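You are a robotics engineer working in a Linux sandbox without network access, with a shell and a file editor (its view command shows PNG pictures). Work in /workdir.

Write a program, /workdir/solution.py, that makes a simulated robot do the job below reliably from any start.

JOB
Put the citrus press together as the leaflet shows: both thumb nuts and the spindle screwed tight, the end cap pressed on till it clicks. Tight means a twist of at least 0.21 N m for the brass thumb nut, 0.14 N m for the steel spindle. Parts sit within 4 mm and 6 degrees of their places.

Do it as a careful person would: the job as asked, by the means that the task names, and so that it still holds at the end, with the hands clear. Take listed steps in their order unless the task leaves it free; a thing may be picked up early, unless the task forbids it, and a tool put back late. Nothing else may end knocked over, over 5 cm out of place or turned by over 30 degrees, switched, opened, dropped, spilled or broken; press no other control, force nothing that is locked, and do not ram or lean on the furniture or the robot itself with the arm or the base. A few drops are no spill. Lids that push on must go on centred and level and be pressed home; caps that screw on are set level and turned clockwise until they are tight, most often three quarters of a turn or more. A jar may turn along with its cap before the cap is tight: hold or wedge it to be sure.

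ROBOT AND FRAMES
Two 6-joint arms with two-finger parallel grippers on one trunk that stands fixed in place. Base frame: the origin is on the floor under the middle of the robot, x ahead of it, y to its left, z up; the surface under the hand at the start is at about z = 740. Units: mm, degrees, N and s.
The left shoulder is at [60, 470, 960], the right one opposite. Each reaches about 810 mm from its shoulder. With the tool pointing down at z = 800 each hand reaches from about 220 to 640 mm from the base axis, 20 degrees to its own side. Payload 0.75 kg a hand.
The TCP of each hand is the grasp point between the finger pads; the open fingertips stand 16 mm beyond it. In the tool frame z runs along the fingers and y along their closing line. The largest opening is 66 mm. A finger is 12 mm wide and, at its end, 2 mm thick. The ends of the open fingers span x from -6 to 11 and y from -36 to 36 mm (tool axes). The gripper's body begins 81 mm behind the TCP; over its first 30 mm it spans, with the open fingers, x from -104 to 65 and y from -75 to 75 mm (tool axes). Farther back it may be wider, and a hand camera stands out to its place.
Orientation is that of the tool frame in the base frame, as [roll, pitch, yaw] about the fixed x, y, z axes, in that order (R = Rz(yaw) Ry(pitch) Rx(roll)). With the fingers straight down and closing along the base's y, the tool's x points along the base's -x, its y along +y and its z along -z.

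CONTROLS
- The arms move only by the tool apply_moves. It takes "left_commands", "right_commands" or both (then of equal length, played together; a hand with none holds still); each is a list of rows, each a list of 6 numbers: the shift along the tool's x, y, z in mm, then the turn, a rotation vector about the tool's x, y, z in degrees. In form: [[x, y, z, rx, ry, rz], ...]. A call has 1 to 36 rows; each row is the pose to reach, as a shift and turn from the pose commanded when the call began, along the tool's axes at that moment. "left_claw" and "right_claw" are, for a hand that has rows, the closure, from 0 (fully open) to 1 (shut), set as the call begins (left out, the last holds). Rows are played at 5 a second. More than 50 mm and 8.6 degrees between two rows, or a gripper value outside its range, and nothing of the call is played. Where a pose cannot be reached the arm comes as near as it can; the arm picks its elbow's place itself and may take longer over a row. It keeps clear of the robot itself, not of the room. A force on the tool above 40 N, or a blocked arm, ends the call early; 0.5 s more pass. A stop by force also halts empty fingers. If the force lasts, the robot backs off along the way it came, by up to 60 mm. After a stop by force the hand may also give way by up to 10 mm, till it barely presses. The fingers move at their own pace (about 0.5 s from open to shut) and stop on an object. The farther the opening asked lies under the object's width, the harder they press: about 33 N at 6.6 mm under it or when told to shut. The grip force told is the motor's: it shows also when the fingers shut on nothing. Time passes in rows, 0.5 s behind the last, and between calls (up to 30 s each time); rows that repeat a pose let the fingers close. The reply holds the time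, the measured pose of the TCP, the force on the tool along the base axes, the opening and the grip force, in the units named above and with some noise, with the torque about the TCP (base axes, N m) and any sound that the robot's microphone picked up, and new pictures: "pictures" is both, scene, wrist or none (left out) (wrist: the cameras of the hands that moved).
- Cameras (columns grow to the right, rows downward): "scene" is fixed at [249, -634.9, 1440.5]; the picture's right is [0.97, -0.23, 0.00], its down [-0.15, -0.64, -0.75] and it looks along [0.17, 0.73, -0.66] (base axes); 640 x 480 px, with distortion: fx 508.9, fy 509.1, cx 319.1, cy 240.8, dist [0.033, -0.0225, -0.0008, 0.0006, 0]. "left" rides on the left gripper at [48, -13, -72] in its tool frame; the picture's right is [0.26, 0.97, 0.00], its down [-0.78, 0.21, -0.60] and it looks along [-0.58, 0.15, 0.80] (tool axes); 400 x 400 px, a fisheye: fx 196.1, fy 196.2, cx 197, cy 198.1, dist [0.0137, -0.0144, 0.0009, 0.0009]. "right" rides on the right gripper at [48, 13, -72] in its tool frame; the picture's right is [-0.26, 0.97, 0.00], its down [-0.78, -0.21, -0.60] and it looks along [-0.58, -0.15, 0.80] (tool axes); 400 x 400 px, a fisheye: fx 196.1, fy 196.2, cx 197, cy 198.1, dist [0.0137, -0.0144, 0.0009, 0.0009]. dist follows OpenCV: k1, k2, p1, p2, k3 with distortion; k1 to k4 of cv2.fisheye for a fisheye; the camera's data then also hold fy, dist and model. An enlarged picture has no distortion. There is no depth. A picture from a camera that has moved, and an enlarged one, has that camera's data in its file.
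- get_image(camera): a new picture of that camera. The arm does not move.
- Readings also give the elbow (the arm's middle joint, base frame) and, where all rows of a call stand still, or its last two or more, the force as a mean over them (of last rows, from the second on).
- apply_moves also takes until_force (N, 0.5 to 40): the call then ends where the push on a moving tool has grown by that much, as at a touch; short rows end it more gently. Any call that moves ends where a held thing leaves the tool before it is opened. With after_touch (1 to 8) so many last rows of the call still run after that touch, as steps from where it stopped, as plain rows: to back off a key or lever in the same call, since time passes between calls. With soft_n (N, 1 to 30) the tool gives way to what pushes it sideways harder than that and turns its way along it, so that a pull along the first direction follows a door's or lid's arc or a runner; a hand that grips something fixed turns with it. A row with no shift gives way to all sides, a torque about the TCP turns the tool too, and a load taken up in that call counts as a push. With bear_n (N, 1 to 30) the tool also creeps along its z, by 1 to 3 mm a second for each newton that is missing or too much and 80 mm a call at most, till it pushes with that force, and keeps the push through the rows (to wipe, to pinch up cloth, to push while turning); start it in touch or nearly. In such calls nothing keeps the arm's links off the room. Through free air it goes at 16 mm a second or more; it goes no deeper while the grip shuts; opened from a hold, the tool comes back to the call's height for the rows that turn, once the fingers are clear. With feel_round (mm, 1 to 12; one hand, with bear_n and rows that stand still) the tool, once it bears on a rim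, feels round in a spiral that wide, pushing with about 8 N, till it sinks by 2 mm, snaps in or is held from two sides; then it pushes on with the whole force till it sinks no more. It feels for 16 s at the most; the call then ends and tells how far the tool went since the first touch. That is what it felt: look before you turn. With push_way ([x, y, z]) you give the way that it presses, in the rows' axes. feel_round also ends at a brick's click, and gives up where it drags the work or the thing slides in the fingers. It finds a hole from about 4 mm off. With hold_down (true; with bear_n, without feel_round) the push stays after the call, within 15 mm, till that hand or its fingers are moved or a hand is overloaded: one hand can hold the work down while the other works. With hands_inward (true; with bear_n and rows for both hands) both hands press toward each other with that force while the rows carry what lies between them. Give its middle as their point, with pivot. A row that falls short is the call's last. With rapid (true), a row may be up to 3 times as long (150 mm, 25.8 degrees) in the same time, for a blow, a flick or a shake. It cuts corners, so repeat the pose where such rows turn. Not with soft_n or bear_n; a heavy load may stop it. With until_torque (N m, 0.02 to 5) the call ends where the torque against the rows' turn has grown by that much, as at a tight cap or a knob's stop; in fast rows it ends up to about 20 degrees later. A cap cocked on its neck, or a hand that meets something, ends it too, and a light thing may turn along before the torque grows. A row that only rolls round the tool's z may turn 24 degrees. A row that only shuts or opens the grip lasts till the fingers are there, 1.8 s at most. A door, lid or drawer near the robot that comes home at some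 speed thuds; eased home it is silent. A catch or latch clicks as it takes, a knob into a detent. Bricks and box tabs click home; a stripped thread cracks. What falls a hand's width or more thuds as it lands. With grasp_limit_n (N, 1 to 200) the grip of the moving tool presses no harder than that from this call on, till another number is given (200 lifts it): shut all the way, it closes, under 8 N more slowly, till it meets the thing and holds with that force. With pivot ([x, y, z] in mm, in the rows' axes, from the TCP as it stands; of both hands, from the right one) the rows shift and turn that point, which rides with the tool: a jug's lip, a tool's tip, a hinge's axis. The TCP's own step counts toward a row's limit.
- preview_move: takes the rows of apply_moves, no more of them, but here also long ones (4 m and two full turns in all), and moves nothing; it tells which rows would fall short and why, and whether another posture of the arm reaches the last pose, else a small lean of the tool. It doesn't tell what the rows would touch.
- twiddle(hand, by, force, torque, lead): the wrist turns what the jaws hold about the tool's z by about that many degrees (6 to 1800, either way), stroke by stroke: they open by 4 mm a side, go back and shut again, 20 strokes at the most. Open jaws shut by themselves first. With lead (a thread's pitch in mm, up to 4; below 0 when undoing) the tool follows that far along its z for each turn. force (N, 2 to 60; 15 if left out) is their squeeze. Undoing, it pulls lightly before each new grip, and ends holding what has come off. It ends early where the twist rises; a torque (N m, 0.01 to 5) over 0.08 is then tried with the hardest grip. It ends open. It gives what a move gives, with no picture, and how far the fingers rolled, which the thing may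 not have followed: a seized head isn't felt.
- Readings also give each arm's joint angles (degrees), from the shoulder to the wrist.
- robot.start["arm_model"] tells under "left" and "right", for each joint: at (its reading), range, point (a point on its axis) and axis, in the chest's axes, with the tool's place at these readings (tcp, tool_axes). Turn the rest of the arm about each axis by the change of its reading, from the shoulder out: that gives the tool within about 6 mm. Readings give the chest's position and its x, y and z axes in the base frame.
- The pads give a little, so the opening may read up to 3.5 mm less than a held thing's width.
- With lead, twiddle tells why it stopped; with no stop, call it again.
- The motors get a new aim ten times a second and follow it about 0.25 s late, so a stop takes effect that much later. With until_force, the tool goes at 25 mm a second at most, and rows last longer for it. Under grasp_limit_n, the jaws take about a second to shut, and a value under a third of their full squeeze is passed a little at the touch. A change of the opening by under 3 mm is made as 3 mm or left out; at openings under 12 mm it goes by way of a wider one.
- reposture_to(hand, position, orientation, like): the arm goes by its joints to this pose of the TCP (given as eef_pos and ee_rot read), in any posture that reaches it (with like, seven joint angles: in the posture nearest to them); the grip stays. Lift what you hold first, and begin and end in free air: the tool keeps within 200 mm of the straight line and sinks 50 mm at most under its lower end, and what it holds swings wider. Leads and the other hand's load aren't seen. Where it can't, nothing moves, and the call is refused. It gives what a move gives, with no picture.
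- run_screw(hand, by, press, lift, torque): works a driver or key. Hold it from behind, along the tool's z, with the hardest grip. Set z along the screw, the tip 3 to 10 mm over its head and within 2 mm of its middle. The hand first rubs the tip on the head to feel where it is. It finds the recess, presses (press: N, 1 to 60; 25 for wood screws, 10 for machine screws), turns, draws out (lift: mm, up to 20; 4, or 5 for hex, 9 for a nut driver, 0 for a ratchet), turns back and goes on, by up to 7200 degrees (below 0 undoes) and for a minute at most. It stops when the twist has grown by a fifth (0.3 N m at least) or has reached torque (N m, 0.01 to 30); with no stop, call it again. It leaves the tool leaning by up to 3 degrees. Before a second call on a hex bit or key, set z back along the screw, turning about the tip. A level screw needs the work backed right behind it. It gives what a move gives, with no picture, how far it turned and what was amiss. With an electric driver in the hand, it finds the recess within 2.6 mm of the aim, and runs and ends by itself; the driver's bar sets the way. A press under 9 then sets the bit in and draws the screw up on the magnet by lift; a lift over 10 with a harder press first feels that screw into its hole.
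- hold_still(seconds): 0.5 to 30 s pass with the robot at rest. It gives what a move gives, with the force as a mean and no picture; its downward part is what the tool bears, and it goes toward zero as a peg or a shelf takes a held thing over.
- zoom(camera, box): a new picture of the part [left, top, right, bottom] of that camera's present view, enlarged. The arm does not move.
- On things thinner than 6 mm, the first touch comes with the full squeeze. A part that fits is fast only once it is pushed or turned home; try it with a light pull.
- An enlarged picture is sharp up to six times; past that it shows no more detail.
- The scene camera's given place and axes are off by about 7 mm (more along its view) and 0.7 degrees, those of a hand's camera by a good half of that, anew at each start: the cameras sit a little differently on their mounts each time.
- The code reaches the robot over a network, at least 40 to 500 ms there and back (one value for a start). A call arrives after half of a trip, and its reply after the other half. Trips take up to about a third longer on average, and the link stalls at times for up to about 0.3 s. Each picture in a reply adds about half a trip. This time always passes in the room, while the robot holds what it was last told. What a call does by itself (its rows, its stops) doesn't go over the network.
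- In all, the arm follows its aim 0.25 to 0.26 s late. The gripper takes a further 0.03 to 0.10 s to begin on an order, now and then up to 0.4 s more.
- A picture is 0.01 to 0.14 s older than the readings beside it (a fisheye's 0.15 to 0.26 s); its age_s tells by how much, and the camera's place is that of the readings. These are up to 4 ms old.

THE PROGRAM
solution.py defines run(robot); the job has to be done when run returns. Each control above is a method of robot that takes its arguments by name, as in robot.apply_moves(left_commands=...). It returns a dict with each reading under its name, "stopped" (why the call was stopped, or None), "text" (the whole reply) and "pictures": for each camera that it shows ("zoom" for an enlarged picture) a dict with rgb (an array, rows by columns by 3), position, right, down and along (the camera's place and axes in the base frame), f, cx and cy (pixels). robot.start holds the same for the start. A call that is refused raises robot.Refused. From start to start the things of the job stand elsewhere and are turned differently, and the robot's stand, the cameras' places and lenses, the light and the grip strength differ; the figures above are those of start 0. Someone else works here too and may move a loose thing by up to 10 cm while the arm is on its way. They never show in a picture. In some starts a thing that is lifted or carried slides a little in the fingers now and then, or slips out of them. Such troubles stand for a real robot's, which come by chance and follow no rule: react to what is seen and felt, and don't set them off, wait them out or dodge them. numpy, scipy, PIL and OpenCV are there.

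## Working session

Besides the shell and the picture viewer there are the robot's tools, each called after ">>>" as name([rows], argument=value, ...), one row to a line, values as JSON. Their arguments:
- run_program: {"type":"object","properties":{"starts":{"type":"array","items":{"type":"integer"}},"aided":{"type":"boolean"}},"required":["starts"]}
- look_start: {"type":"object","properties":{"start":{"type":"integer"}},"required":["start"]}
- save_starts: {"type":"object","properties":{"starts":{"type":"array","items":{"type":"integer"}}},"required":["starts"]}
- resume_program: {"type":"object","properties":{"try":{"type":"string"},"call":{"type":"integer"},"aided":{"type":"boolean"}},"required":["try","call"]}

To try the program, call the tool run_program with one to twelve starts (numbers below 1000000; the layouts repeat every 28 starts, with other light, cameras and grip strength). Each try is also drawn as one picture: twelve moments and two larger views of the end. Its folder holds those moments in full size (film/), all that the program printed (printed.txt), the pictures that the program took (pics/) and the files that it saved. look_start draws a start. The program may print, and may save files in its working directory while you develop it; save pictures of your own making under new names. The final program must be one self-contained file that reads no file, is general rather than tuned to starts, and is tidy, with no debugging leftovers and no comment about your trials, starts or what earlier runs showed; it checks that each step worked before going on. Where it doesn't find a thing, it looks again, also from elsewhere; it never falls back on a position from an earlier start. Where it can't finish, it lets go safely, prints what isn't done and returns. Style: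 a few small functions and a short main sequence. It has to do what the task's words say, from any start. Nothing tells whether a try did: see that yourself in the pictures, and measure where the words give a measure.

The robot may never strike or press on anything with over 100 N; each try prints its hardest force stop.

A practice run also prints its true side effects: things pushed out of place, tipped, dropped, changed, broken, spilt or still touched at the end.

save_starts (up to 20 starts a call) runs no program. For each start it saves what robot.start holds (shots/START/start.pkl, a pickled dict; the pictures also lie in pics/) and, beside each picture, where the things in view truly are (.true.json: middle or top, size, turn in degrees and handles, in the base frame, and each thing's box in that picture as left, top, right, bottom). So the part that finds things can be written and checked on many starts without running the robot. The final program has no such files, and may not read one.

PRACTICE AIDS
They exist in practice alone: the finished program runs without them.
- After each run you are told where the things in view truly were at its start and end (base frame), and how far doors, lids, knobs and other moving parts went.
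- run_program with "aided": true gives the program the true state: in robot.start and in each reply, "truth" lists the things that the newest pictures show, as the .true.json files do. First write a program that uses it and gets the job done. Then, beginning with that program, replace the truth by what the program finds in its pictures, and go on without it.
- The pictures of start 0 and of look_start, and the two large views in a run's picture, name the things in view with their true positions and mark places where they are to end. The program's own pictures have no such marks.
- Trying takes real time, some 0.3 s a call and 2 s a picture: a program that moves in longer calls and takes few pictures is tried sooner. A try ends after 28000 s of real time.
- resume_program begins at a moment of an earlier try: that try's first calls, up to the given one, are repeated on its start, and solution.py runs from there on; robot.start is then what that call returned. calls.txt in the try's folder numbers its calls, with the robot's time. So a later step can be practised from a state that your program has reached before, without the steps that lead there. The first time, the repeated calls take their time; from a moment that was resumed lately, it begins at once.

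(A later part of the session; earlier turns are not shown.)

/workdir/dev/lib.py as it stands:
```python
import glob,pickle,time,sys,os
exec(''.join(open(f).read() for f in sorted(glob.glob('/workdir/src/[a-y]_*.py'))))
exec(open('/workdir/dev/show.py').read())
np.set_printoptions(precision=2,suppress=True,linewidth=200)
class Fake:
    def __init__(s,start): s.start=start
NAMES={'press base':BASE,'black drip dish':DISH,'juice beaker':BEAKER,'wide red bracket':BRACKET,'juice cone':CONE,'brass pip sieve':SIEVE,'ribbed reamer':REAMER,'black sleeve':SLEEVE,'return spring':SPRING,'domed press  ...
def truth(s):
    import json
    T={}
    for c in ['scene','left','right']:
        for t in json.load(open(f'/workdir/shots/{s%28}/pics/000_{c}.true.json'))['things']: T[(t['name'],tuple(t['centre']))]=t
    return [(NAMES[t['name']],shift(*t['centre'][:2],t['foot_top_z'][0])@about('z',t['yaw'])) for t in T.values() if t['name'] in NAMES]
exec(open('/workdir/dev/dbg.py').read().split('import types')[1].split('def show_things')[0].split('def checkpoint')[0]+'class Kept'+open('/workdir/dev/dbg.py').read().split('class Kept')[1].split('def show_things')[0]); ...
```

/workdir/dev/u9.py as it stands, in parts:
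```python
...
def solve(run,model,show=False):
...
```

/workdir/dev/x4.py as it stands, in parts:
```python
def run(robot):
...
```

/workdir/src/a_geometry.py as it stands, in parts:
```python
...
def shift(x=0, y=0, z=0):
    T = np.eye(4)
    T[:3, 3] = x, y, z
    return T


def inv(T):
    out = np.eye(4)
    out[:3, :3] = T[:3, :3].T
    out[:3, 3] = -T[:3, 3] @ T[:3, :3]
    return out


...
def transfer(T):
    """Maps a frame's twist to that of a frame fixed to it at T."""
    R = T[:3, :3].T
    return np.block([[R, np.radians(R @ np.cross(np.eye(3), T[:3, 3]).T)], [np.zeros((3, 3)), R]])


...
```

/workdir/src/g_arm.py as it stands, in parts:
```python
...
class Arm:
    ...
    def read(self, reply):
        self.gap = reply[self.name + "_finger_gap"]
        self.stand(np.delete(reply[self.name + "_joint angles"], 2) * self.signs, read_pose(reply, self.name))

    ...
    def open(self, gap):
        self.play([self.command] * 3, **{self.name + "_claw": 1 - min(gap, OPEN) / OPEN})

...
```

```bash
cd /workdir && cat > dev/u10.py <<'E'
__name__='x';exec(open('/workdir/dev/u9.py').read())
for run in('012_start1','012_start15'):
    solve(run,['c','G']);solve(run,['c','w','G'],True)
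    E,D=solve(run,['c','w'])
    if run.endswith('t1'):
      for e,d in list(zip(E,D))[:26]:
        M=d[3]@d[4]@shift(z=100);X=transfer(M)@e;sd=np.sqrt(np.diag(np.linalg.inv(d[5])))
        print(d[1].round(),'e',e.round(1),'at base',X[:3].round(1),'sd',sd[3:],'%.2f'%d[6])
E
time python3 dev/u10.py
```

```text
012_start1 ['c', 'G'] rms [1.22 1.08 1.2  0.23 0.22 0.19]
012_start1 ['c', 'w', 'G'] rms [1.23 1.11 1.22 0.22 0.23 0.19]
  mount [-0.4  -0.59  0.21  0.05 -0.14  0.32]
   c [-1.65  0.22  0.14  4.53  0.23 -0.06]
   w [ 0.   -0.01 -0.01  0.16  0.1   0.73]
[[-0.7  -0.52  1.3   0.05  0.04 -0.33]
 [ 0.02 -0.52  2.36 -0.11  0.04  0.68]
 [-0.29 -0.52  1.48 -0.76  0.03  0.9 ]
 [ 0.49  0.22  1.47  0.12  0.05  0.91]
 [-0.32  0.22  3.29  0.04  0.04 -0.02]
 [-0.3   0.09  3.29 -0.22 -0.34 -0.01]]
  mount [ 0.13  2.   -6.25 -0.54 -0.64 -0.05]
   c [ 1.04  0.08  0.98 -3.82 -0.4   0.23]
   w [-0.   -0.02 -0.05 -0.02 -0.02 -0.8 ]
[[ 2.03  0.33  0.68  0.38  0.01  0.21]
 [-0.17  0.33  1.42 -0.19  0.02  0.06]
 [ 0.46  0.33 -0.16  0.27  0.2  -0.76]
 [-0.14  0.15 -0.16  0.22 -0.08 -0.76]
 [-0.53  0.14  0.92  0.1  -0.08  0.04]
 [ 0.18  1.11  0.92 -0.73  0.59  0.05]]
012_start1 ['c', 'w'] rms [1.6  1.41 1.15 0.25 0.26 0.24]
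[-22. -47. 160. -58.  29.  46.] e [-0.1 -1.9  0.5 -0.3 -0.1  0.6] at base [-1.4  0.3  0.9] sd [0.16 0.15 0.16] 0.76
[-20.  21.  61. -40.  98. -42.] e [-0.  -2.8 -0.5 -0.2 -0.  -0.4] at base [-0.7 -0.5  1.2] sd [0.16 0.16 0.18] 0.72
[ -6. -23. 120. -54.  63. -53.] e [ 1.5  0.4  0.2  0.2 -0.1  0. ] at base [-1.   0.2  0.7] sd [0.16 0.17 0.17] 0.77
[ -2. -18. 137. -83.  58. -47.] e [ 0.8  0.8  0.5  0.2 -0.2  0.1] at base [-0.2 -0.3  0. ] sd [0.16 0.17 0.18] 0.76
[-36. -18. 126. -35.  39. -67.] e [ 0.2 -0.6  0.9 -0.3 -0.1 -0.3] at base [ 0.3  0.2 -1.3] sd [0.21 0.18 0.25] 0.76
[-77.  -2. 102.  26.  80. -70.] e [-0.4  0.   0.8 -0.2  0.1  0. ] at base [ 1.  -0.7 -0.7] sd [0.16 0.14 0.18] 0.78
[-77.  42.  65.  39. 103. -96.] e [-0.9  0.  -2.   0.1  0.2  0.1] at base [-1.5  0.8  1.2] sd [0.24 0.18 0.21] 0.75
[-83.  41.  42.  27. 116. -77.] e [-0.1 -1.4 -0.3 -0.2 -0.  -0. ] at base [-0.3 -0.1  0.3] sd [0.17 0.14 0.17] 0.80
[ -21.   29.   49.  -40.   92. -136.] e [ 2.8  0.2  1.5  0.3 -0.3 -0.2] at base [-1.7 -0.8 -0. ] sd [0.17 0.17 0.23] 0.73
[ -56.  -36.  153. -105.  -29. -152.] e [-0.8 -0.8 -0.7 -0.   0.3 -0. ] at base [ 0.8  0.  -0.2] sd [0.19 0.18 0.2 ] 0.75
[ -82.   20.   98. -120.  -80.  -56.] e [-0.5  0.8 -0.4  0.   0.1  0.1] at base [-0.2  0.5 -0.4] sd [0.37 0.25 0.45] 0.72
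[ -95.   21.  119. -104.  -71.  -39.] e [-1.6  0.5  0.4  0.1  0.1  0.1] at base [ 1.1 -0.9  0.1] sd [0.2  0.14 0.22] 0.78
[ -94.    9.  132. -108.  -64.  -14.] e [ 2.2 -1.8  0.8 -0.4 -0.6  0.4] at base [-0.2 -0.5  0.4] sd [0.28 0.18 0.39] 0.68
[ -65.  -10.  103. -143.  -60.  -42.] e [-0.6  1.2  0.4  0.3 -0.1  0. ] at base [ 0.7  0.  -0.9] sd [0.16 0.15 0.2 ] 0.77
[ -81.   11.  108. -129.  -80.  122.] e [-0.   1.7  0.2  0.1  0.  -0. ] at base [ 1.  -0.7  0.9] sd [0.27 0.19 0.27] 0.70
[-97.  15. 102.  62.  94.  52.] e [-1.   0.6  1.4  0.1  0.1  0.2] at base [ 0.2 -1.5 -0.7] sd [0.2  0.16 0.28] 0.74
[-72.  -7. 149.  86.  50.   1.] e [-1.1  0.3 -1.4  0.1  0.5  0.1] at base [0.5 0.6 0.6] sd [0.34 0.26 0.35] 0.76
[-92. -34. 154.  76.  58. 111.] e [-0.5  0.2  1.5  0.  -0.2  0. ] at base [ 0.4 -1.2 -1.6] sd [0.22 0.18 0.26] 0.73
[ -7. -15. 151.  73. -41. 131.] e [ 0.9  0.7 -0.4  0.2 -0.3  0.1] at base [ 0.5  0.2 -0. ] sd [0.23 0.23 0.28] 0.72
[-13.  -5.  98. 130. -70. 105.] e [ 2.8 -0.3 -0.2  0.  -0.2 -0.3] at base [-1.1  0.9  1.7] sd [0.14 0.15 0.16] 0.79
[-19.  16.  64. 144. -94. 123.] e [ 1.6 -2.4 -1.1 -0.2 -0.  -0.3] at base [-0.8  0.7  2. ] sd [0.16 0.17 0.18] 0.72
[ 10.  10. 136.  88. -66.  36.] e [-0.3  1.5  0.3  0.1  0.3  0.3] at base [-0.3 -1.1  0.4] sd [0.19 0.27 0.22] 0.78
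[  3.  12. 109. 125. -62. -41.] e [-2.1  1.3 -1.2  0.   0.3 -0.3] at base [-0.6 -1.1  1.6] sd [0.15 0.2  0.18] 0.79
[  8.  14.  90. 128. -90. -63.] e [-2.9  1.5 -1.2 -0.   0.3 -0.3] at base [-0.3 -1.6  1.8] sd [0.15 0.17 0.16] 0.78
[ 24.  34.  93.  88.  68. -78.] e [-1.7  0.4 -0.   0.   0.2  0.2] at base [ 0.2 -0.2  0.4] sd [0.17 0.23 0.18] 0.83
[  25.   28.   90.   73.   60. -119.] e [-1.  -0.9  0.6 -0.2  0.2  0.2] at base [ 0.6  0.2 -0.3] sd [0.16 0.2  0.19] 0.86
012_start15 ['c', 'G'] rms [1.78 1.42 1.28 0.31 0.35 0.17]
012_start15 ['c', 'w', 'G'] rms [1.79 1.48 1.34 0.23 0.33 0.17]
  mount [-0.83  1.88 -4.61 -0.35  0.65  0.17]
   c [ 0.66  0.24 -0.   -0.72  0.32 -0.96]
   w [-0.    0.01 -0.03 -0.37 -0.2  -1.27]
[[-1.03 -0.14 -1.29  0.82  0.05  0.13]
 [ 0.05 -0.14 -0.29  0.04  0.04  0.39]
 [-0.13 -0.14 -0.01  0.02 -0.01 -0.15]
 [ 0.29  0.12 -0.01 -0.1   0.06 -0.14]
 [ 0.28  0.12  0.41  0.29  0.06 -0.19]
 [ 1.21 -2.1   0.42  1.23  1.37 -0.19]]
  mount [ 0.93  2.81 -7.81 -0.23  1.24 -1.29]
   c [-0.66 -0.22  0.36  2.   -1.64 -1.27]
   w [-0.   -0.01 -0.01  0.27  0.24 -0.54]
[[ 1.06 -0.26  2.71  0.39 -0.04 -0.13]
 [-0.11 -0.26 -0.19 -0.25 -0.05  0.84]
 [ 1.41 -0.25 -0.74 -0.6   0.07  0.4 ]
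 [ 0.27  0.46 -0.74 -0.2  -0.33  0.4 ]
 [-0.76  0.45  4.71  0.45 -0.33 -0.26]
 [-0.77 -1.34  4.72  0.89  0.24 -0.25]]
012_start15 ['c', 'w'] rms [1.84 1.64 1.25 0.28 0.32 0.16]
real	0m45.975s
user	0m51.028s
sys	0m0.058s
```

```bash
cd /workdir && ls && ls src dev runs && wc -l src/*.py && cat mk.sh
```

```text
dev
mk.sh
mont.py
pics
runs
shots
solution.py
src
start0
tab.py
v
dev:
calib.py
dbg.py
e1.py
e2.py
e3.py
e4.py
e5.py
exp.py
kin.py
lib.py
models.py
pfit.py
plot.py
replay.py
show.py
t1.py
t2.py
t3.py
t4.py
t5.py
t6.py
t7.py
u1.py
u10.py
u2.py
u3.py
u4.py
u5.py
u6.py
u7.py
u8.py
u9.py
vis.py
x1.py
x2.py
x3.py
x4.py

runs:
002_start0
003_start0
004_start0
004_start1
005_start1
006_start0
006_start2
007_start1
008_start3
008_start8
009_start1
010_start1
011_start3
012_start1
012_start15

src:
a_geometry.py
b_shapes.py
c_parts.py
d_robot.py
e_belief.py
f_pictures.py
g_arm.py
h_search.py
i_world.py
j_ways.py
k_survey.py
l_grasps.py
m_skills.py
  117 src/a_geometry.py
  128 src/b_shapes.py
   74 src/c_parts.py
  101 src/d_robot.py
  132 src/e_belief.py
  204 src/f_pictures.py
  146 src/g_arm.py
   97 src/h_search.py
   57 src/i_world.py
   75 src/j_ways.py
   89 src/k_survey.py
   76 src/l_grasps.py
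   88 src/m_skills.py
 1384 total
#!/bin/bash
# mk.sh [dev files]: builds solution.py
cd /workdir
if [ $# = 0 ]; then cat src/[a-z]_*.py > solution.py; else cat src/[a-z]_*.py dev/show.py dev/dbg.py "$@" > solution.py; fi
python3 -c "exec(open('solution.py').read())" && wc -l solution.py
```

```bash
cd /workdir && cat src/a_*.py src/b_*.py src/c_*.py
```

```text
"""Put the citrus press together.

Every part has a shape model whose edges are fitted to the pictures. One Kalman filter
holds the parts' poses together with the errors of the joints and cameras, so each look
also calibrates the robot. Grasps and ways are checked against the same models.
Units are mm and degrees; a pose is a 4 x 4 matrix; a twist is a shift and a rotation
vector along a pose's own axes.
"""
import contextlib
import functools
import itertools
from collections import namedtuple

import cv2
import numpy as np
from scipy.ndimage import maximum_filter
from scipy.spatial import ConvexHull
from scipy.spatial.transform import Rotation

TABLE = 740.0
UP = np.array([0.0, 0.0, 1.0])


class Trouble(Exception):
    """A step did not work."""


# ---------------------------------------------------------------- geometry

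norm = np.linalg.norm


def unit(v):
    return v / np.maximum(norm(v, axis=-1, keepdims=True), 1e-9)


def pose(shift=(0, 0, 0), turn=(0, 0, 0)):
    T = np.eye(4)
    T[:3, :3] = cv2.Rodrigues(np.radians(np.asarray(turn, float)))[0]
    T[:3, 3] = shift
    return T


def about(axis, angle):
    """A turn about the x, y or z axis."""
    i, j = {"x": (1, 2), "y": (2, 0), "z": (0, 1)}[axis]
    T = np.eye(4)
    T[i, i] = T[j, j] = np.cos(np.radians(angle))
    T[j, i] = np.sin(np.radians(angle))
    T[i, j] = -T[j, i]
    return T


def shift(x=0, y=0, z=0):
    T = np.eye(4)
    T[:3, 3] = x, y, z
    return T


def inv(T):
    out = np.eye(4)
    out[:3, :3] = T[:3, :3].T
    out[:3, 3] = -T[:3, 3] @ T[:3, :3]
    return out


def carry(T, points):
    return np.asarray(points) @ T[:3, :3].T + T[:3, 3]


def twist(A, B):
    """The twist that takes pose A to pose B."""
    D = inv(A) @ B
    return np.r_[D[:3, 3], np.degrees(Rotation.from_matrix(D[:3, :3]).as_rotvec())]


def moved(T, by):
    return T @ pose(by[:3], by[3:])


def transfer(T):
    """Maps a frame's twist to that of a frame fixed to it at T."""
    R = T[:3, :3].T
    return np.block([[R, np.radians(R @ np.cross(np.eye(3), T[:3, 3]).T)], [np.zeros((3, 3)), R]])


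def angle(a, b):
    return np.degrees(np.arccos(np.clip(unit(a) @ unit(b), -1, 1)))


def heading(v):
    return np.degrees(np.arctan2(v[1], v[0]))


def leaning(place, yaw=0, tilt=0, spin=0):
    """A tool pose whose fingers lean from straight down toward the heading yaw."""
    return shift(*place) @ about("z", yaw) @ about("y", 180 - tilt) @ about("z", spin)


def pointing(place, target, spin=0):
    way = np.subtract(target, place)
    return leaning(place, heading(way), angle(way, -UP), spin)


def spread(mm, degrees):
    """Covariance of a twist; each argument is one number or three."""
    return np.diag(np.r_[np.broadcast_to(mm, 3), np.broadcast_to(degrees, 3)] ** 2.0)


def grid(*axes):
    return np.stack(np.meshgrid(*axes, indexing="ij"), -1).reshape(-1, len(axes))


def ramp(x, zero, one):
    return np.clip((x - zero) / (one - zero), 0, 1)


# ---------------------------------------------------------------- shapes
# Edges are rows of a point and its tangent; a skin is points all over the surface.

RAY_STEPS = np.r_[np.arange(0.8, 8, 0.8), np.arange(8, 60, 2.0), np.arange(60, 260, 4.0)]


def segment(a, b, step):
    way = np.subtract(b, a)
    count = int(norm(way) / step + 0.5)
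    share = (np.arange(count)[:, None] + 0.5) / max(count, 1)
    return np.c_[a + share * way, np.tile(unit(way), (count, 1))]


def circle(x, radius, z, step, y=0):
    count = max(12, int(2 * np.pi * radius / step))
    a = (np.arange(count) + 0.5) * 2 * np.pi / count
    c, s = np.cos(a), np.sin(a)
    return np.c_[x + radius * c, y + radius * s, np.full(count, z), -s, c, np.zeros(count)]


class Solid:
    def hides(self, points, eye):
        way = eye - points
        far = norm(way, axis=1, keepdims=True)
        steps = np.minimum(RAY_STEPS, far)[..., None]
        return self.holds(points[:, None] + steps * (way / far)[:, None]).any(1)


class Lathe(Solid):
    """A turned solid: a closed (radius, height) outline about an upright axis at x."""

    def __init__(self, outline, x=0):
        self.x, self.outline = x, np.array(outline, float)
        self.sides = np.roll(self.outline, -1, 0) - self.outline
        self.normals = unit(self.sides[:, ::-1] * [1, -1])
        self.sharp = (self.normals * np.roll(self.normals, 1, 0)).sum(1) < 0.82
        self.bottom = self.outline[:, 1].min() - 1
        cells = (self.outline - [0, self.bottom]) * 4
        section = np.zeros(cells.max(0)[::-1].astype(int) + 5, np.uint8)
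        cv2.fillPoly(section, [np.int32(np.round(cells * 16))], 1, shift=4)
        self.section = cv2.erode(section, np.ones((3, 3))) > 0

    def holds(self, points):
        rows, columns = self.section.shape
        r = np.hypot(points[..., 0] - self.x, points[..., 1]) * 4 + 0.5
        z = (points[..., 2] - self.bottom) * 4 + 0.5
        return self.section[np.clip(z, 0, rows - 1).astype(int), np.minimum(r, columns - 1).astype(int)]

    def skin(self, step):
        spots = [corner + share * side for corner, side in zip(self.outline, self.sides)
                 for share in np.arange(0, 0.99, 1 / np.ceil(norm(side) / step))]
        return np.vstack([circle(self.x, r, z, step)[:, :3] for r, z in spots])

    def edges(self, eye, step):
        eye = eye - [self.x, 0, 0]
        far, rows = np.hypot(*eye[:2]), []
        for k, ((r, z), (dr, dz), (nr, nz)) in enumerate(zip(self.outline, self.sides, self.normals)):
            if r > 0:
                ring = circle(self.x, r, z, step)
                outward = ring[:, 4] * eye[0] - ring[:, 3] * eye[1] - r
                one, other = (n[0] * outward + n[1] * (eye[2] - z) > 0 for n in self.normals[[k - 1, k]])
                rows.append(ring[one | other if self.sharp[k] else one ^ other])
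            grazing = nr * r - nz * (eye[2] - z)
            if abs(grazing) < nr * far:
                for a in np.radians(heading(eye)) + np.array([-1, 1]) * np.arccos(grazing / (nr * far)):
                    c, s = np.cos(a), np.sin(a)
                    start = np.array([self.x + r * c, r * s, z])
                    rows.append(segment(start, start + [dr * c, dr * s, dz], step))
        return np.vstack(rows)


def tube(inner, outer, length):
    return Lathe([(inner, 0), (outer, 0), (outer, length), (inner, length)])


class Slab(Solid):
    """A block lying on z = 0, with holes (x, y, radius, height of the floor)."""

    def __init__(self, length, width, height, holes):
        self.size, self.holes = np.array([length / 2, width / 2, height]), holes

    def holds(self, points):
        x, y, z = np.moveaxis(points, -1, 0)
        inside = (abs(x) < self.size[0] - 0.2) & (abs(y) < self.size[1] - 0.2)
        inside &= (z > 0.2) & (z < self.size[2] - 0.2)
        for hx, hy, radius, floor in self.holes:
            inside &= (np.hypot(x - hx, y - hy) > radius + 0.2) | (z < floor - 0.2)
        return inside

    def skin(self, step):
        low = self.size * [-1, -1, 0]
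        points = grid(*[np.linspace(a, b, int((b - a) / step) + 2) for a, b in zip(low, self.size)])
        points = points[((points == low) | (points == self.size)).any(1)]
        return points[self.holds(np.clip(points, low + 1, self.size - 1))]

    def edges(self, eye, step):
        corners = grid([-1, 1], [-1, 1], [0, 1]) * self.size
        rows = [segment(a, b, step) for a, b in itertools.combinations(corners, 2) if (a != b).sum() == 1]
        rows += [circle(x, r, z, step / 1.5, y) for x, y, r, floor in self.holes for z in (floor, self.size[2])]
        return np.vstack(rows)


class Hull:
    """A convex solid round the given corners."""

    def __init__(self, corners):
        self.corners = np.array(corners, float)
        self.planes = np.unique(ConvexHull(self.corners).equations.round(5), axis=0)
        self.middle = (self.corners.min(0) + self.corners.max(0)) / 2
        self.radius = norm(self.corners - self.middle, axis=1).max()
        self.skin = np.vstack([np.linspace(a, b, int(norm(a - b) / 20) + 2)
                               for a, b in itertools.combinations(self.corners, 2)])

    def beyond(self, points):
        return points @ self.planes[:, :3].T + self.planes[:, 3]

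    def hides(self, points, eye):
        near, far = self.beyond(points), self.beyond(eye)
        crossing = near / np.where(abs(near - far) < 1e-9, 1e-9, near - far)
        enters = np.where(near > 0, np.where(far > 0, 2, crossing), 0).max(1)
        leaves = np.where((far > 0) & (near <= 0), crossing, 1).min(1)
        return (enters < leaves) & (far.max() > 3)


def box(xs, ys, zs):
    return Hull(grid(xs, ys, zs))


# ---------------------------------------------------------------- the parts

COLUMN = 58.0  # from the base's middle to each column
TIP = 235.0  # height of the columns
RACK_HOLES = [(-30, y, 11.8, 5) for y in (-81, -27, 27, 81)] + [(50, 50, 22.8, 5), (50, -50, 6.3, 5)]


class Kind:
    """Shape and colour of a part. Its origin is the middle of its underside as assembled."""

    def __init__(self, name, colour, solids, count=1, symmetry=0):
        self.name, self.colour, self.solids, self.count = name, colour, solids, count
        self.symmetry = symmetry  # the turn after which it looks the same; 0 for a round part
        self.skin = np.vstack([solid.skin(5) for solid in solids])
        low, high = self.skin.min(0), self.skin.max(0)
        self.bounds = box(*np.c_[low, high])
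        self.height, self.radius = high[2], norm(self.skin[:, :2], axis=1).max()

    def rests(self):
        """The poses in which it may lie on z = 0, its middle over the origin; the upright one first."""
        upright = [np.eye(4)]
        if self.symmetry:
            return upright
        outline = np.vstack([self.solids[0].outline * [sign, 1] for sign in (1, -1)])
        hull, lying = ConvexHull(outline), []
        for (a, b), (nr, nz, offset) in zip(outline[hull.simplices], hull.equations):
            if nr > -1e-6 and nz > -0.99 and norm(a - b) > 12:
                T = shift(z=-offset) @ about("y", 90 + heading((nr, nz)))
                lying.append(shift(-carry(T, self.bounds.middle)[0]) @ T)
        return upright + lying

    def hides(self, points, eye):
        hidden = self.bounds.hides(points, eye)
        hidden[hidden] = np.any([solid.hides(points[hidden], eye) for solid in self.solids], 0)
        return hidden

    def edges(self, eye, step):
        rows = np.vstack([solid.edges(eye, step) for solid in self.solids])
        return rows[~np.any([solid.hides(rows[:, :3], eye) for solid in self.solids], 0)]


def bar(width, height, hole, middle_hole=None):
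    holes = [(-COLUMN, 0, hole, 0), (COLUMN, 0, hole, 0)]
    return Slab(152, width, height, holes + ([(0, 0, middle_hole, 0)] if middle_hole else []))


def column(x):
    return Lathe([(0, 20), (6, 20), (6, 206.5), (4, 206.5), (4, 234), (3, TIP), (0, TIP)], x)


BASE = Kind("base", "red", [Slab(170, 110, 20, [(0, 0, 29.8, 15)]), column(-COLUMN), column(COLUMN)], symmetry=180)
RACK = Kind("rack", "pine", [Slab(200, 210, 35, RACK_HOLES)], symmetry=360)
DISH = Kind("drip dish", "black", [Lathe([(0, 0), (29, 0), (29, 14), (25.4, 14), (25.4, 3), (0, 3)])])
BEAKER = Kind("beaker", "steel", [Lathe([(0, 0), (22.5, 0), (28, 60), (26.6, 60), (21.2, 2), (0, 2)])])
SLEEVE = Kind("sleeve", "black", [tube(6.6, 11, 85)], count=2)
BRACKET = Kind("bracket", "red", [bar(58, 8, 6.8, 22.2)], symmetry=180)
CONE = Kind("juice cone", "steel", [
    Lathe([(4, 0), (7, 0), (20, 19.5), (29, 19.5), (29, 29), (19.3, 29), (18.3, 28), (18.3, 21)])])
SIEVE = Kind("pip sieve", "brass", [
    Lathe([(0, 0), (17, 0), (17, 7), (27, 7), (27, 16), (15.6, 16), (15.6, 9), (0, 9)])])
REAMER = Kind("reamer", "white", [
    Lathe([(0, 0), (14, 0), (14, 6), (18, 6), (18, 11), (16.5, 19), (13.5, 26), (9, 31.5), (3.5, 35), (0, 35)])])
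SPRING = Kind("spring", "steel", [tube(8, 9.8, 55)], count=2)
PLATE = Kind("press plate", "steel", [
    bar(30, 8, 6.8), Lathe([(0, 0), (28, 0), (28, 4), (27, 10), (20, 16.5), (11, 21), (0, 22)])], symmetry=180)
BRIDGE = Kind("bridge", "red", [bar(30, 14, 4.5, 5.5)], symmetry=180)
NUT = Kind("thumb nut", "brass", [Lathe([(4.2, 0), (9, 0), (9, 5.5), (14.7, 5.5), (14.7, 15), (4.2, 15)])], count=2)
SPINDLE = Kind("spindle", "steel", [
    Lathe([(0, 0), (4.8, 0), (4.8, 27.5), (13, 27.5), (13, 43), (5, 43), (5, 67), (0, 67)])])
WHEEL = Kind("handwheel", "black", [tube(5.5, 27.4, 11.5)])
CAP = Kind("end cap", "red", [Lathe([(5, 0), (10, 0), (10, 13), (7, 17), (0, 17), (0, 12), (5, 12)])])
LOOSE = [RACK, BRACKET, BRIDGE, PLATE, WHEEL, DISH, SIEVE, BEAKER, CONE, REAMER, SLEEVE, NUT, CAP, SPRING, SPINDLE]
```

```bash
cd /workdir && cat src/d_*.py src/e_*.py src/f_*.py
```

```text
# ---------------------------------------------------------------- the robot's build
# Joints: waist, shoulder, elbow, forearm roll, wrist, hand roll.

SIDES = {"left": 1, "right": -1}
UPPER_ARM, ELBOW_BEND, FOREARM, HAND = 305.85, 11.23, 300.0, 199.7
JOINT_RANGE = np.array([[-175, -104, 2, -175, -105, -175], [175, 70, 178, 175, 126, 175]])
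JOINT_AXES = [2, 1, 1, 2, 1, 2]
OPEN = 66.0
FINGERTIP = 16.0
ARM_HULLS = {1: box((-35, 35), (-30, 30), (0, 320)), 2: box((-28, 28), (-38, 38), (-30, 300)),
             4: box((-25, 25), (-30, 30), (-20, 70))}
PLATFORM = box((-250, 200), (-620, 620), (780, 835))


def shoulder(side):
    return np.array([60.0, 470.0 * side, 960.0])


def links(side, q):
    """The frames of the six joints and of the tool."""
    frames = [shift(*shoulder(side)) @ about("z", q[0])]
    for length, axis, turn in ((0, "y", q[1] + ELBOW_BEND), (UPPER_ARM, "y", q[2] - ELBOW_BEND),
                               (FOREARM, "z", q[3]), (0, "y", q[4]), (0, "z", q[5]), (HAND, "z", 0)):
        frames.append(frames[-1] @ shift(z=length) @ about(axis, turn))
    return frames


def tool_at(side, q):
    return links(side, q)[-1]


def jacobian(side, q):
    """The tool's twist for a degree of each joint."""
    *frames, tool = links(side, q)
    return np.array([transfer(inv(F) @ tool)[:, 3 + axis] for F, axis in zip(frames, JOINT_AXES)]).T


def postures(side, T):
    """Both sets of joint angles, elbow up, that put the tool at T, or as near as the arm is long."""
    wrist = T[:3, 3] - HAND * T[:3, 2] - shoulder(side)
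    bend = np.arccos(np.clip((wrist @ wrist - UPPER_ARM ** 2 - FOREARM ** 2) / (2 * UPPER_ARM * FOREARM), -1, 1))
    raised = angle(wrist, UP) - np.degrees(np.arctan2(FOREARM * np.sin(bend), UPPER_ARM + FOREARM * np.cos(bend)))
    R = inv(about("z", heading(wrist)) @ about("y", raised + np.degrees(bend))) @ T
    q = np.array([heading(wrist), raised - ELBOW_BEND, np.degrees(bend) + ELBOW_BEND,
                  heading(R[:2, 2]), angle(R[:3, 2], UP), heading([-R[2, 0], R[2, 1]])])
    flipped = np.r_[q[:3], q[3] % 360 - 180, -q[4], q[5] % 360 - 180]
    return [q, flipped]


def weight_on_joints(q):
    """Roughly the torque of the arm's own weight on the shoulder and the elbow, in N m."""
    elbow, wrist, tool = (links(1, np.r_[0, q[1:]])[k][0, 3] - 60 for k in (2, 3, 6))
    beyond = 1.1 * wrist + 0.35 * tool
    return 9.81e-3 * np.array([0, beyond + 0.82 * elbow, beyond - 1.45 * elbow, 0, 0, 0])


def ease(q):
    """How far the joints are from their stops, from a stretched elbow and from a straight wrist."""
    return min(*(q - JOINT_RANGE[0]), *(JOINT_RANGE[1] - q), q[2] - ELBOW_BEND - 10, abs(q[4]))


def straight(side, q, T, step=15):
    """Joint angles along the straight way from q to the tool pose T; None if the arm cannot go it."""
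    start, path = tool_at(side, q), [q]
    way = twist(start, T)
    count = int(max(norm(way[:3]) / step, norm(way[3:]) / 4)) + 1
    for k in range(count):
        path.append(min(postures(side, moved(start, way * (k + 1) / count)), key=lambda q: norm(q - path[-1])))
    smooth = abs(np.diff(path, axis=0)).max() < 15 + step / 2
    return path[1:] if smooth and min(map(ease, path[1:])) > -6 else None


def sweep(side, route):
    """Joint angles, a row apart, along straight legs between sets of joint angles."""
    path = []
    for start, end in itertools.pairwise(route):
        speeds = np.array([jacobian(side, q) @ (end - start) for q in np.linspace(start, end, 5)])
        rows = max(norm(speeds[:, :3], axis=1).max() / 32, norm(speeds[:, 3:], axis=1).max() / 6, abs(end - start).max() / 9)
        path += list(np.linspace(start, end, int(rows) + 2)[1:])
    return path


def finger(sign, gap):
    sections = (((-3, 11), (0, 2), FINGERTIP), ((-24, 32), (3, 22), -48), ((-16, 20), (3, 24), -82))
    return Hull([(x, sign * (gap / 2 + y), z) for xs, ys, z in sections for x in xs for y in ys])


@functools.cache
def gripper(side, gap):
    """The hand as convex pieces in the tool's frame: two fingers, rail, motor, lever and camera."""
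    lever = [(x, y, z) for x, z in ((-104, -96), (-111, -128), (-62, -118), (-30, -125), (-30, -150)) for y in (-25, 25)]
    return [finger(1, gap), finger(-1, gap), box((-16, 20), (-75, 75), (-104, -81)),
            box((-32, 30), (-28, 28), (-165, -95)), Hull(lever), box((20, 68), (-side * 27, -side), (-92, -68))]


def arm_pieces(side, q, gap):
    """The whole arm as (pose, hull) pairs, the hand's first."""
    frames = links(side, q)
    return [(frames[6], hull) for hull in gripper(side, round(gap))] + [(frames[k], ARM_HULLS[k]) for k in ARM_HULLS]


# ---------------------------------------------------------------- what is known

class Node:
    """A pose relative to a parent node, or to the room, whose error the belief tracks."""

    def __init__(self, local=np.eye(4), parent=None):
        self.local, self.parent = local, parent

    @property
    def pose(self):
        return self.parent.pose @ self.local if self.parent else self.local

    def slopes(self):
        """How the pose's twist follows from the errors of the nodes: {node: 6 x 6}."""
        return {**(chain(transfer(self.local), self.parent.slopes()) if self.parent else {}), self: np.eye(6)}

    def correct(self, by):
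        self.local = moved(self.local, by)


class Thing(Node):
    def __init__(self, kind):
        super().__init__()
        self.kind = kind

    @property
    def middle(self):
        return carry(self.pose, self.kind.bounds.middle)


class JointErrors:
    def __init__(self):
        self.value = np.zeros(6)

    def correct(self, by):
        self.value = self.value + by


class Stance(Node):
    """The true tool pose for one reading: the joints are off by a fixed amount and give under weight."""

    def __init__(self, arm, reading):
        super().__init__()
        self.arm, self.reading, self.weight, self.looked = arm, reading, weight_on_joints(reading), False

    @property
    def joints(self):
        return self.reading + self.arm.offsets.value + self.arm.give.value * self.weight

    @property
    def pose(self):
        return tool_at(self.arm.side, self.joints) @ self.local

    def slopes(self):
        J = jacobian(self.arm.side, self.joints)
        return {self.arm.offsets: J, self.arm.give: J * self.weight, self: np.eye(6)}


def about_point(noise, T):
    """The noise of a node's twist, given as that of a frame at T on the node."""
    return transfer(inv(T)) @ noise @ transfer(inv(T)).T


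def chain(matrix, slopes):
    return {node: matrix @ slope for node, slope in slopes.items()}


def relative(frame, node):
    """The pose of node as seen from frame, and its slopes."""
    T = inv(frame.pose) @ node.pose
    slopes = chain(-transfer(T), frame.slopes())
    for other, slope in node.slopes().items():
        slopes[other] = slopes.get(other, 0) + slope
    return T, slopes


class Belief:
    """An extended Kalman filter over nodes with six unknowns each."""

    def __init__(self):
        self.nodes, self.cov = [], np.zeros((0, 0))

    def rows(self, slopes):
        return np.hstack([slopes.get(node, np.zeros((6, 6))) for node in self.nodes] + [np.zeros((6, 0))])

    def doubt(self, slopes):
        J = self.rows(slopes)
        return J @ self.cov @ J.T

    def define(self, node, noise, slopes=None):
        """Gives node a new error: a blend of present errors, plus noise."""
        J = self.rows(slopes or {})
        cross = J @ self.cov
        self.cov = np.block([[self.cov, cross.T], [cross, cross @ J.T + noise]])
        self.nodes.append(node)
        if self.nodes.count(node) > 1:
            self.forget(node)
        return node

    def forget(self, node):
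        k = self.nodes.index(node)
        block = slice(6 * k, 6 * k + 6)
        self.cov = np.delete(np.delete(self.cov, block, 0), block, 1)
        del self.nodes[k]

    def loosen(self, node, noise):
        self.define(node, noise, {node: np.eye(6)})

    def attach(self, node, parent, noise):
        """Leaves node where it is, but lets it ride on parent from now on."""
        node.local, slopes = relative(parent, node)
        node.parent = parent
        self.define(node, noise, slopes)

    def measure(self, frame, node, seen, weight, pull=0):
        """Takes in that node is at the pose seen from frame. weight is that pose's inverse
        covariance, pull the slope that the evidence still has there."""
        total = np.zeros(len(self.cov))
        for _ in range(4):
            T, slopes = relative(frame, node)
            J = self.rows(slopes)
            gain = self.cov @ J.T @ np.linalg.inv(np.eye(6) + weight @ J @ self.cov @ J.T)
            change = gain @ (weight @ (twist(T, seen) + J @ total) + pull) - total
            total += change
            for each, by in zip(self.nodes, change.reshape(-1, 6)):
                each.correct(by)
            if abs(change).max() < 0.3:
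                break
        self.cov = self.cov - gain @ weight @ J @ self.cov
        self.cov = (self.cov + self.cov.T) / 2


# ---------------------------------------------------------------- pictures

def camera_pose(picture):
    axes = np.array([picture["right"], picture["down"], picture["along"]]).T
    return pose(picture["position"], np.degrees(Rotation.from_matrix(axes).as_rotvec()))


def whole_view_pixels(picture, points):
    """Where points in a camera's frame lie in its whole fisheye picture."""
    across = np.hypot(points[:, 0], points[:, 1]) + 1e-9
    off = np.minimum(np.arctan2(across, points[:, 2]), 1.3)
    return points[:, :2] * (picture["f"] * off / across)[:, None] + [picture["cx"], picture["cy"]]


def tints(rgb):
    """Per pixel: red and blue against green, and brightness, as logarithms."""
    r, g, b = np.moveaxis(np.float32(rgb) + 8, -1, 0)
    return np.log(np.stack([r / g, b / g, (r + g + b) / 3], -1))


def wood_tint(images):
    pixels = np.vstack([tints(image[::3, ::3]).reshape(-1, 3) for image in images])
    red, blue, _ = pixels.T
    wood = pixels[(red - blue > 0.3) & (abs(red + 0.7 * blue) < 0.2)]
    return np.median(wood[wood[:, 2] > np.percentile(wood[:, 2], 30)], 0)


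def likeness(colour, tint):
    """From 0 to 1: how well tints, taken relative to the table's, go with a part's colour."""
    red, blue, bright = np.moveaxis(tint, -1, 0)
    redness = red + 0.7 * blue
    grey = ramp(blue - red, 0.18, 0.4) * ramp(abs(redness), 0.25, 0.15)
    return {"red": ramp(redness, 0.12, 0.28),
            "brass": ramp(-redness, 0.09, 0.2),
            "pine": ramp(0.2 * bright - redness, -0.03, 0.12) * ramp(blue - red, 0.45, 0.3),
            "black": np.maximum(grey * ramp(bright, 0, -0.4), ramp(bright, -0.8, -1.1) * ramp(redness, 0.25, 0.15)),
            "white": ramp(blue - red, 0.15, 0.35) * ramp(bright, -0.3, 0),
            "steel": grey}[colour]


class Camera:
    """A hand's camera at one moment."""

    def __init__(self, arm):
        self.arm, self.stance = arm, arm.stances[-1]

    @property
    def pose(self):
        return self.stance.pose @ self.arm.mount.local

    def slopes(self):
        return {**chain(transfer(self.arm.mount.local), self.stance.slopes()), self.arm.mount: np.eye(6)}


class View:
    """An enlarged picture, the camera that took it, and how the arms stood at that time."""

    def __init__(self, picture, arm):
        self.camera, self.arms = Camera(arm), [(each.stances[-1], each.gap) for each in (arm, arm.other)]
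        self.camera.stance.looked = True
        self.focal, self.centre = picture["f"], np.array([picture["cx"], picture["cy"]])
        self.size = np.array(np.shape(picture["rgb"])[1::-1])
        self.image = cv2.GaussianBlur(np.float32(picture["rgb"]), (0, 0), 0.8)
        self.level = cv2.GaussianBlur(self.image.mean(2), (0, 0), 2.5) + 30
        self.ridges, self.clear = self.ridge_maps(), None

    def robot_pieces(self):
        pieces = [piece for stance, gap in self.arms for piece in arm_pieces(stance.arm.side, stance.joints, gap)]
        return pieces + [(np.eye(4), PLATFORM)]

    def project(self, points):
        return points[..., :2] / np.maximum(points[..., 2:], 1) * self.focal + self.centre

    def shows(self, pixels):
        return ((pixels > 3) & (pixels < self.size - 4)).all(-1)

    def off_middle(self, point):
        return norm(self.project(carry(inv(self.camera.pose), point)) / self.size - 0.5)

    def trace(self, T, edges):
        """Pixels and normals of the edges of a part at T in the camera's frame."""
        pixels = self.project(carry(T, edges[:, :3]))
        along = unit(self.project(carry(T, edges[:, :3] + 0.2 * edges[:, 3:])) - pixels)
        return pixels, along[:, ::-1] * [1, -1]

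    def ridge_maps(self):
        """For eight directions, how much more of an edge lies at each pixel than round about."""
        gx, gy = (cv2.Sobel(self.image, cv2.CV_32F, *d) / (4 * self.level[..., None]) for d in ((1, 0), (0, 1)))
        xx, xy, yy = (gx * gx).sum(2), (gx * gy).sum(2), (gy * gy).sum(2)
        total, maps = xx + yy + 1e-6, []
        for a in np.arange(8, dtype=np.float32) * np.float32(np.pi / 8):
            share = (np.cos(a) ** 2 * xx + np.sin(2 * a) * xy + np.sin(a) ** 2 * yy) / total
            ridge = cv2.blur(cv2.dilate(total / (total + 0.02) * np.square(share * share), None), (3, 3))
            maps.append(np.int8(127 * (ridge - cv2.blur(ridge, (31, 31)))))
        return np.array(maps)

    def edginess(self, pixels, normals):
        direction = np.round(np.arctan2(normals[:, 1], normals[:, 0]) * 8 / np.pi).astype(int) % 8
        x, y = np.moveaxis(np.clip(pixels + 0.5, 0, self.size - 1).astype(int), -1, 0)
        return self.ridges[direction, y, x] / 127

    def snap(self, pixels, normals, reach):
        """How far along each normal the nearest strong edge lies, and how strong it is."""
        offsets = np.arange(-reach - 1, reach + 1.01, 0.5)
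        lines = pixels[:, None] + offsets[:, None] * normals[:, None]
        aside = normals[:, None, ::-1] * [1.5, -1.5]
        profile = sum(cv2.remap(self.image, np.float32(lines + k * aside), None, cv2.INTER_LINEAR,
                                borderMode=cv2.BORDER_REPLICATE) for k in (-1, 0, 1)) / 3
        x, y = pixels.astype(int).T
        rise = norm(profile[:, 4:] - profile[:, :-4], axis=2) / self.level[y, x, None]
        before, here, after, offsets = rise[:, :-2], rise[:, 1:-1], rise[:, 2:], offsets[3:-3]
        merit = ((here >= before) & (here > after)) * np.minimum(here, 0.6) * np.exp(-(offsets / reach) ** 2)
        best = np.arange(len(pixels)), merit.argmax(1)
        a, b, c, found = before[best], here[best], after[best], merit[best] > 0
        return offsets[best[1]] + found * 0.25 * (a - c) / np.minimum(a - 2 * b + c, -1e-6), found * ramp(b, 0.04, 0.24)

    def visible(self, points, others):
        """Which of these points of the room are neither behind the robot nor behind the other things."""
        eye, free = self.camera.pose[:3, 3], np.ones(len(points), bool)
        for T, shape in self.robot_pieces() + [(thing.pose, thing.kind) for thing in others]:
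            back = inv(T)
            free[free] = ~shape.hides(carry(back, points[free]), carry(back, eye))
        return free

    def tints_at(self, points):
        """The tints at points of the room, and whether the picture shows them clear of the robot."""
        C = self.camera.pose
        if self.clear is None:
            columns, rows = (np.arange(4, n + 8, 8) for n in self.size)
            rays = grid(columns - self.centre[0], rows - self.centre[1], [self.focal]) @ C[:3, :3].T
            ends = C[:3, 3] + rays * ((TABLE - C[2, 3]) / np.minimum(rays[:, 2], -10))[:, None]
            self.clear = cv2.erode(np.uint8(self.visible(ends, []).reshape(len(columns), -1)), None) > 0
        pixels = self.project(carry(inv(C), points))
        x, y = np.clip(pixels + 0.5, 0, self.size - 1).astype(int).T
        shown = self.shows(pixels) & self.clear[x // 8, y // 8]
        return tints(self.image[y[shown], x[shown]]) - self.camera.arm.wood, shown

    def edges_of(self, kind, T, others, gap=4):
        """The edges that a part at T in the camera's frame shows, about gap pixels apart."""
        edges = kind.edges(inv(T)[:3, 3], max(0.4, gap * max(T[2, 3], 40) / self.focal))
        edges = edges[self.shows(self.project(carry(T, edges[:, :3])))]
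        return edges[self.visible(carry(self.camera.pose @ T, edges[:, :3]), others)]

    def pixel_slopes(self, T, points):
        """For each point of a part at T: its pixel's motion for the part's twist, 2 x 6."""
        steps = [self.project(carry(moved(T, step), points)) for step in np.eye(6) * 0.01]
        return (np.stack(steps, -1) - self.project(carry(T, points))[..., None]) * 100


Sighting = namedtuple("Sighting", "pose weight pull found count surprise")


def slide(view, edges, T, doubt):
    """The twist that moves the edges, within the doubt, to where the picture has most like them.
    It tries shifts in the picture, and the one other motion that changes their shape most."""
    edges, root = edges[::1 + len(edges) // 130], np.linalg.cholesky(doubt)
    J = view.pixel_slopes(T, edges[:, :3])
    warps = np.einsum("ni,nij->nj", view.trace(T, edges)[1], J - J.mean(0)) @ root
    _, sizes, ways = np.linalg.svd(warps / np.sqrt(len(edges)), full_matrices=False)
    way, count, J = root @ ways[0], min(int(sizes[0]), 10), J.mean(0)
    doubt = doubt - np.outer(way, way) * (1 - 1 / (1 + count) ** 2)
    scatter = J @ doubt @ J.T + np.eye(2)
    reach = min(int(3 * np.sqrt(scatter.diagonal().max())), 45)
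    offsets = grid(*[np.arange(-reach, reach + 1, 1 + reach // 15)] * 2)
    unlikely = ((offsets @ np.linalg.inv(scatter)) * offsets).sum(1)
    offsets, unlikely, tried = offsets[unlikely < 10], unlikely[unlikely < 10], []
    for amount in np.arange(-count, count + 1) * 2.5 / (count + 0.5):
        pixels, normals = view.trace(moved(T, amount * way), edges)
        merit = view.edginess(pixels + offsets[:, None], normals).mean(1) - 0.005 * (unlikely + amount ** 2)
        tried.append((merit.max(), amount * way + doubt @ J.T @ np.linalg.solve(scatter, offsets[merit.argmax()])))
    return max(tried, key=lambda pair: pair[0])[1]


def fit(view, kind, expected, doubt, others):
    """Fits a part's edges to the picture. Gives its pose in the camera's frame, with the
    share of its edges that were found; or None where too little of it shows."""
    edges = view.edges_of(kind, expected, others)
    if len(edges) < 15:
        return None
    by, prior = slide(view, edges, expected, doubt), np.linalg.inv(doubt)
    for step, reach in enumerate((5, 4, 3, 2, 2)):
        T = moved(expected, by)
        edges = view.edges_of(kind, T, others) if step in (0, 3) else edges
        edges = edges[view.shows(view.project(carry(T, edges[:, :3])))]
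        if len(edges) < 15:
            return None
        pixels, normals = view.trace(T, edges)
        misses, strength = view.snap(pixels, normals, reach)
        J, change = np.einsum("ni,nij->nj", normals, view.pixel_slopes(T, edges[:, :3])), np.zeros(6)
        for width in np.array([0.6, 0.4, 0.3, 0.3]) * reach:
            weights = strength / (1 + ((misses - J @ change) / width) ** 2) ** 2
            weight = J.T @ (J * weights[:, None])
            change = np.linalg.solve(weight + prior, J.T @ (weights * misses) - prior @ by)
        by = by + change
    sight = inv(T)[:3, 3] - kind.bounds.middle
    blur = 0.08 + 0.3 * norm(sight) / view.focal
    slack = spread(blur, 0.08 + 20 * blur / kind.bounds.radius)
    slack[:3, :3] += (0.003 + blur / kind.radius) ** 2 * np.outer(sight, sight)
    slack = about_point(slack, shift(*kind.bounds.middle))
    found = (strength * (abs(misses - J @ change) < 1)).mean()
    soften = np.linalg.inv(np.eye(6) + weight @ slack)
    return Sighting(moved(expected, by), soften @ weight, soften @ prior @ by, found, len(edges), np.sqrt(by @ prior @ by))
```

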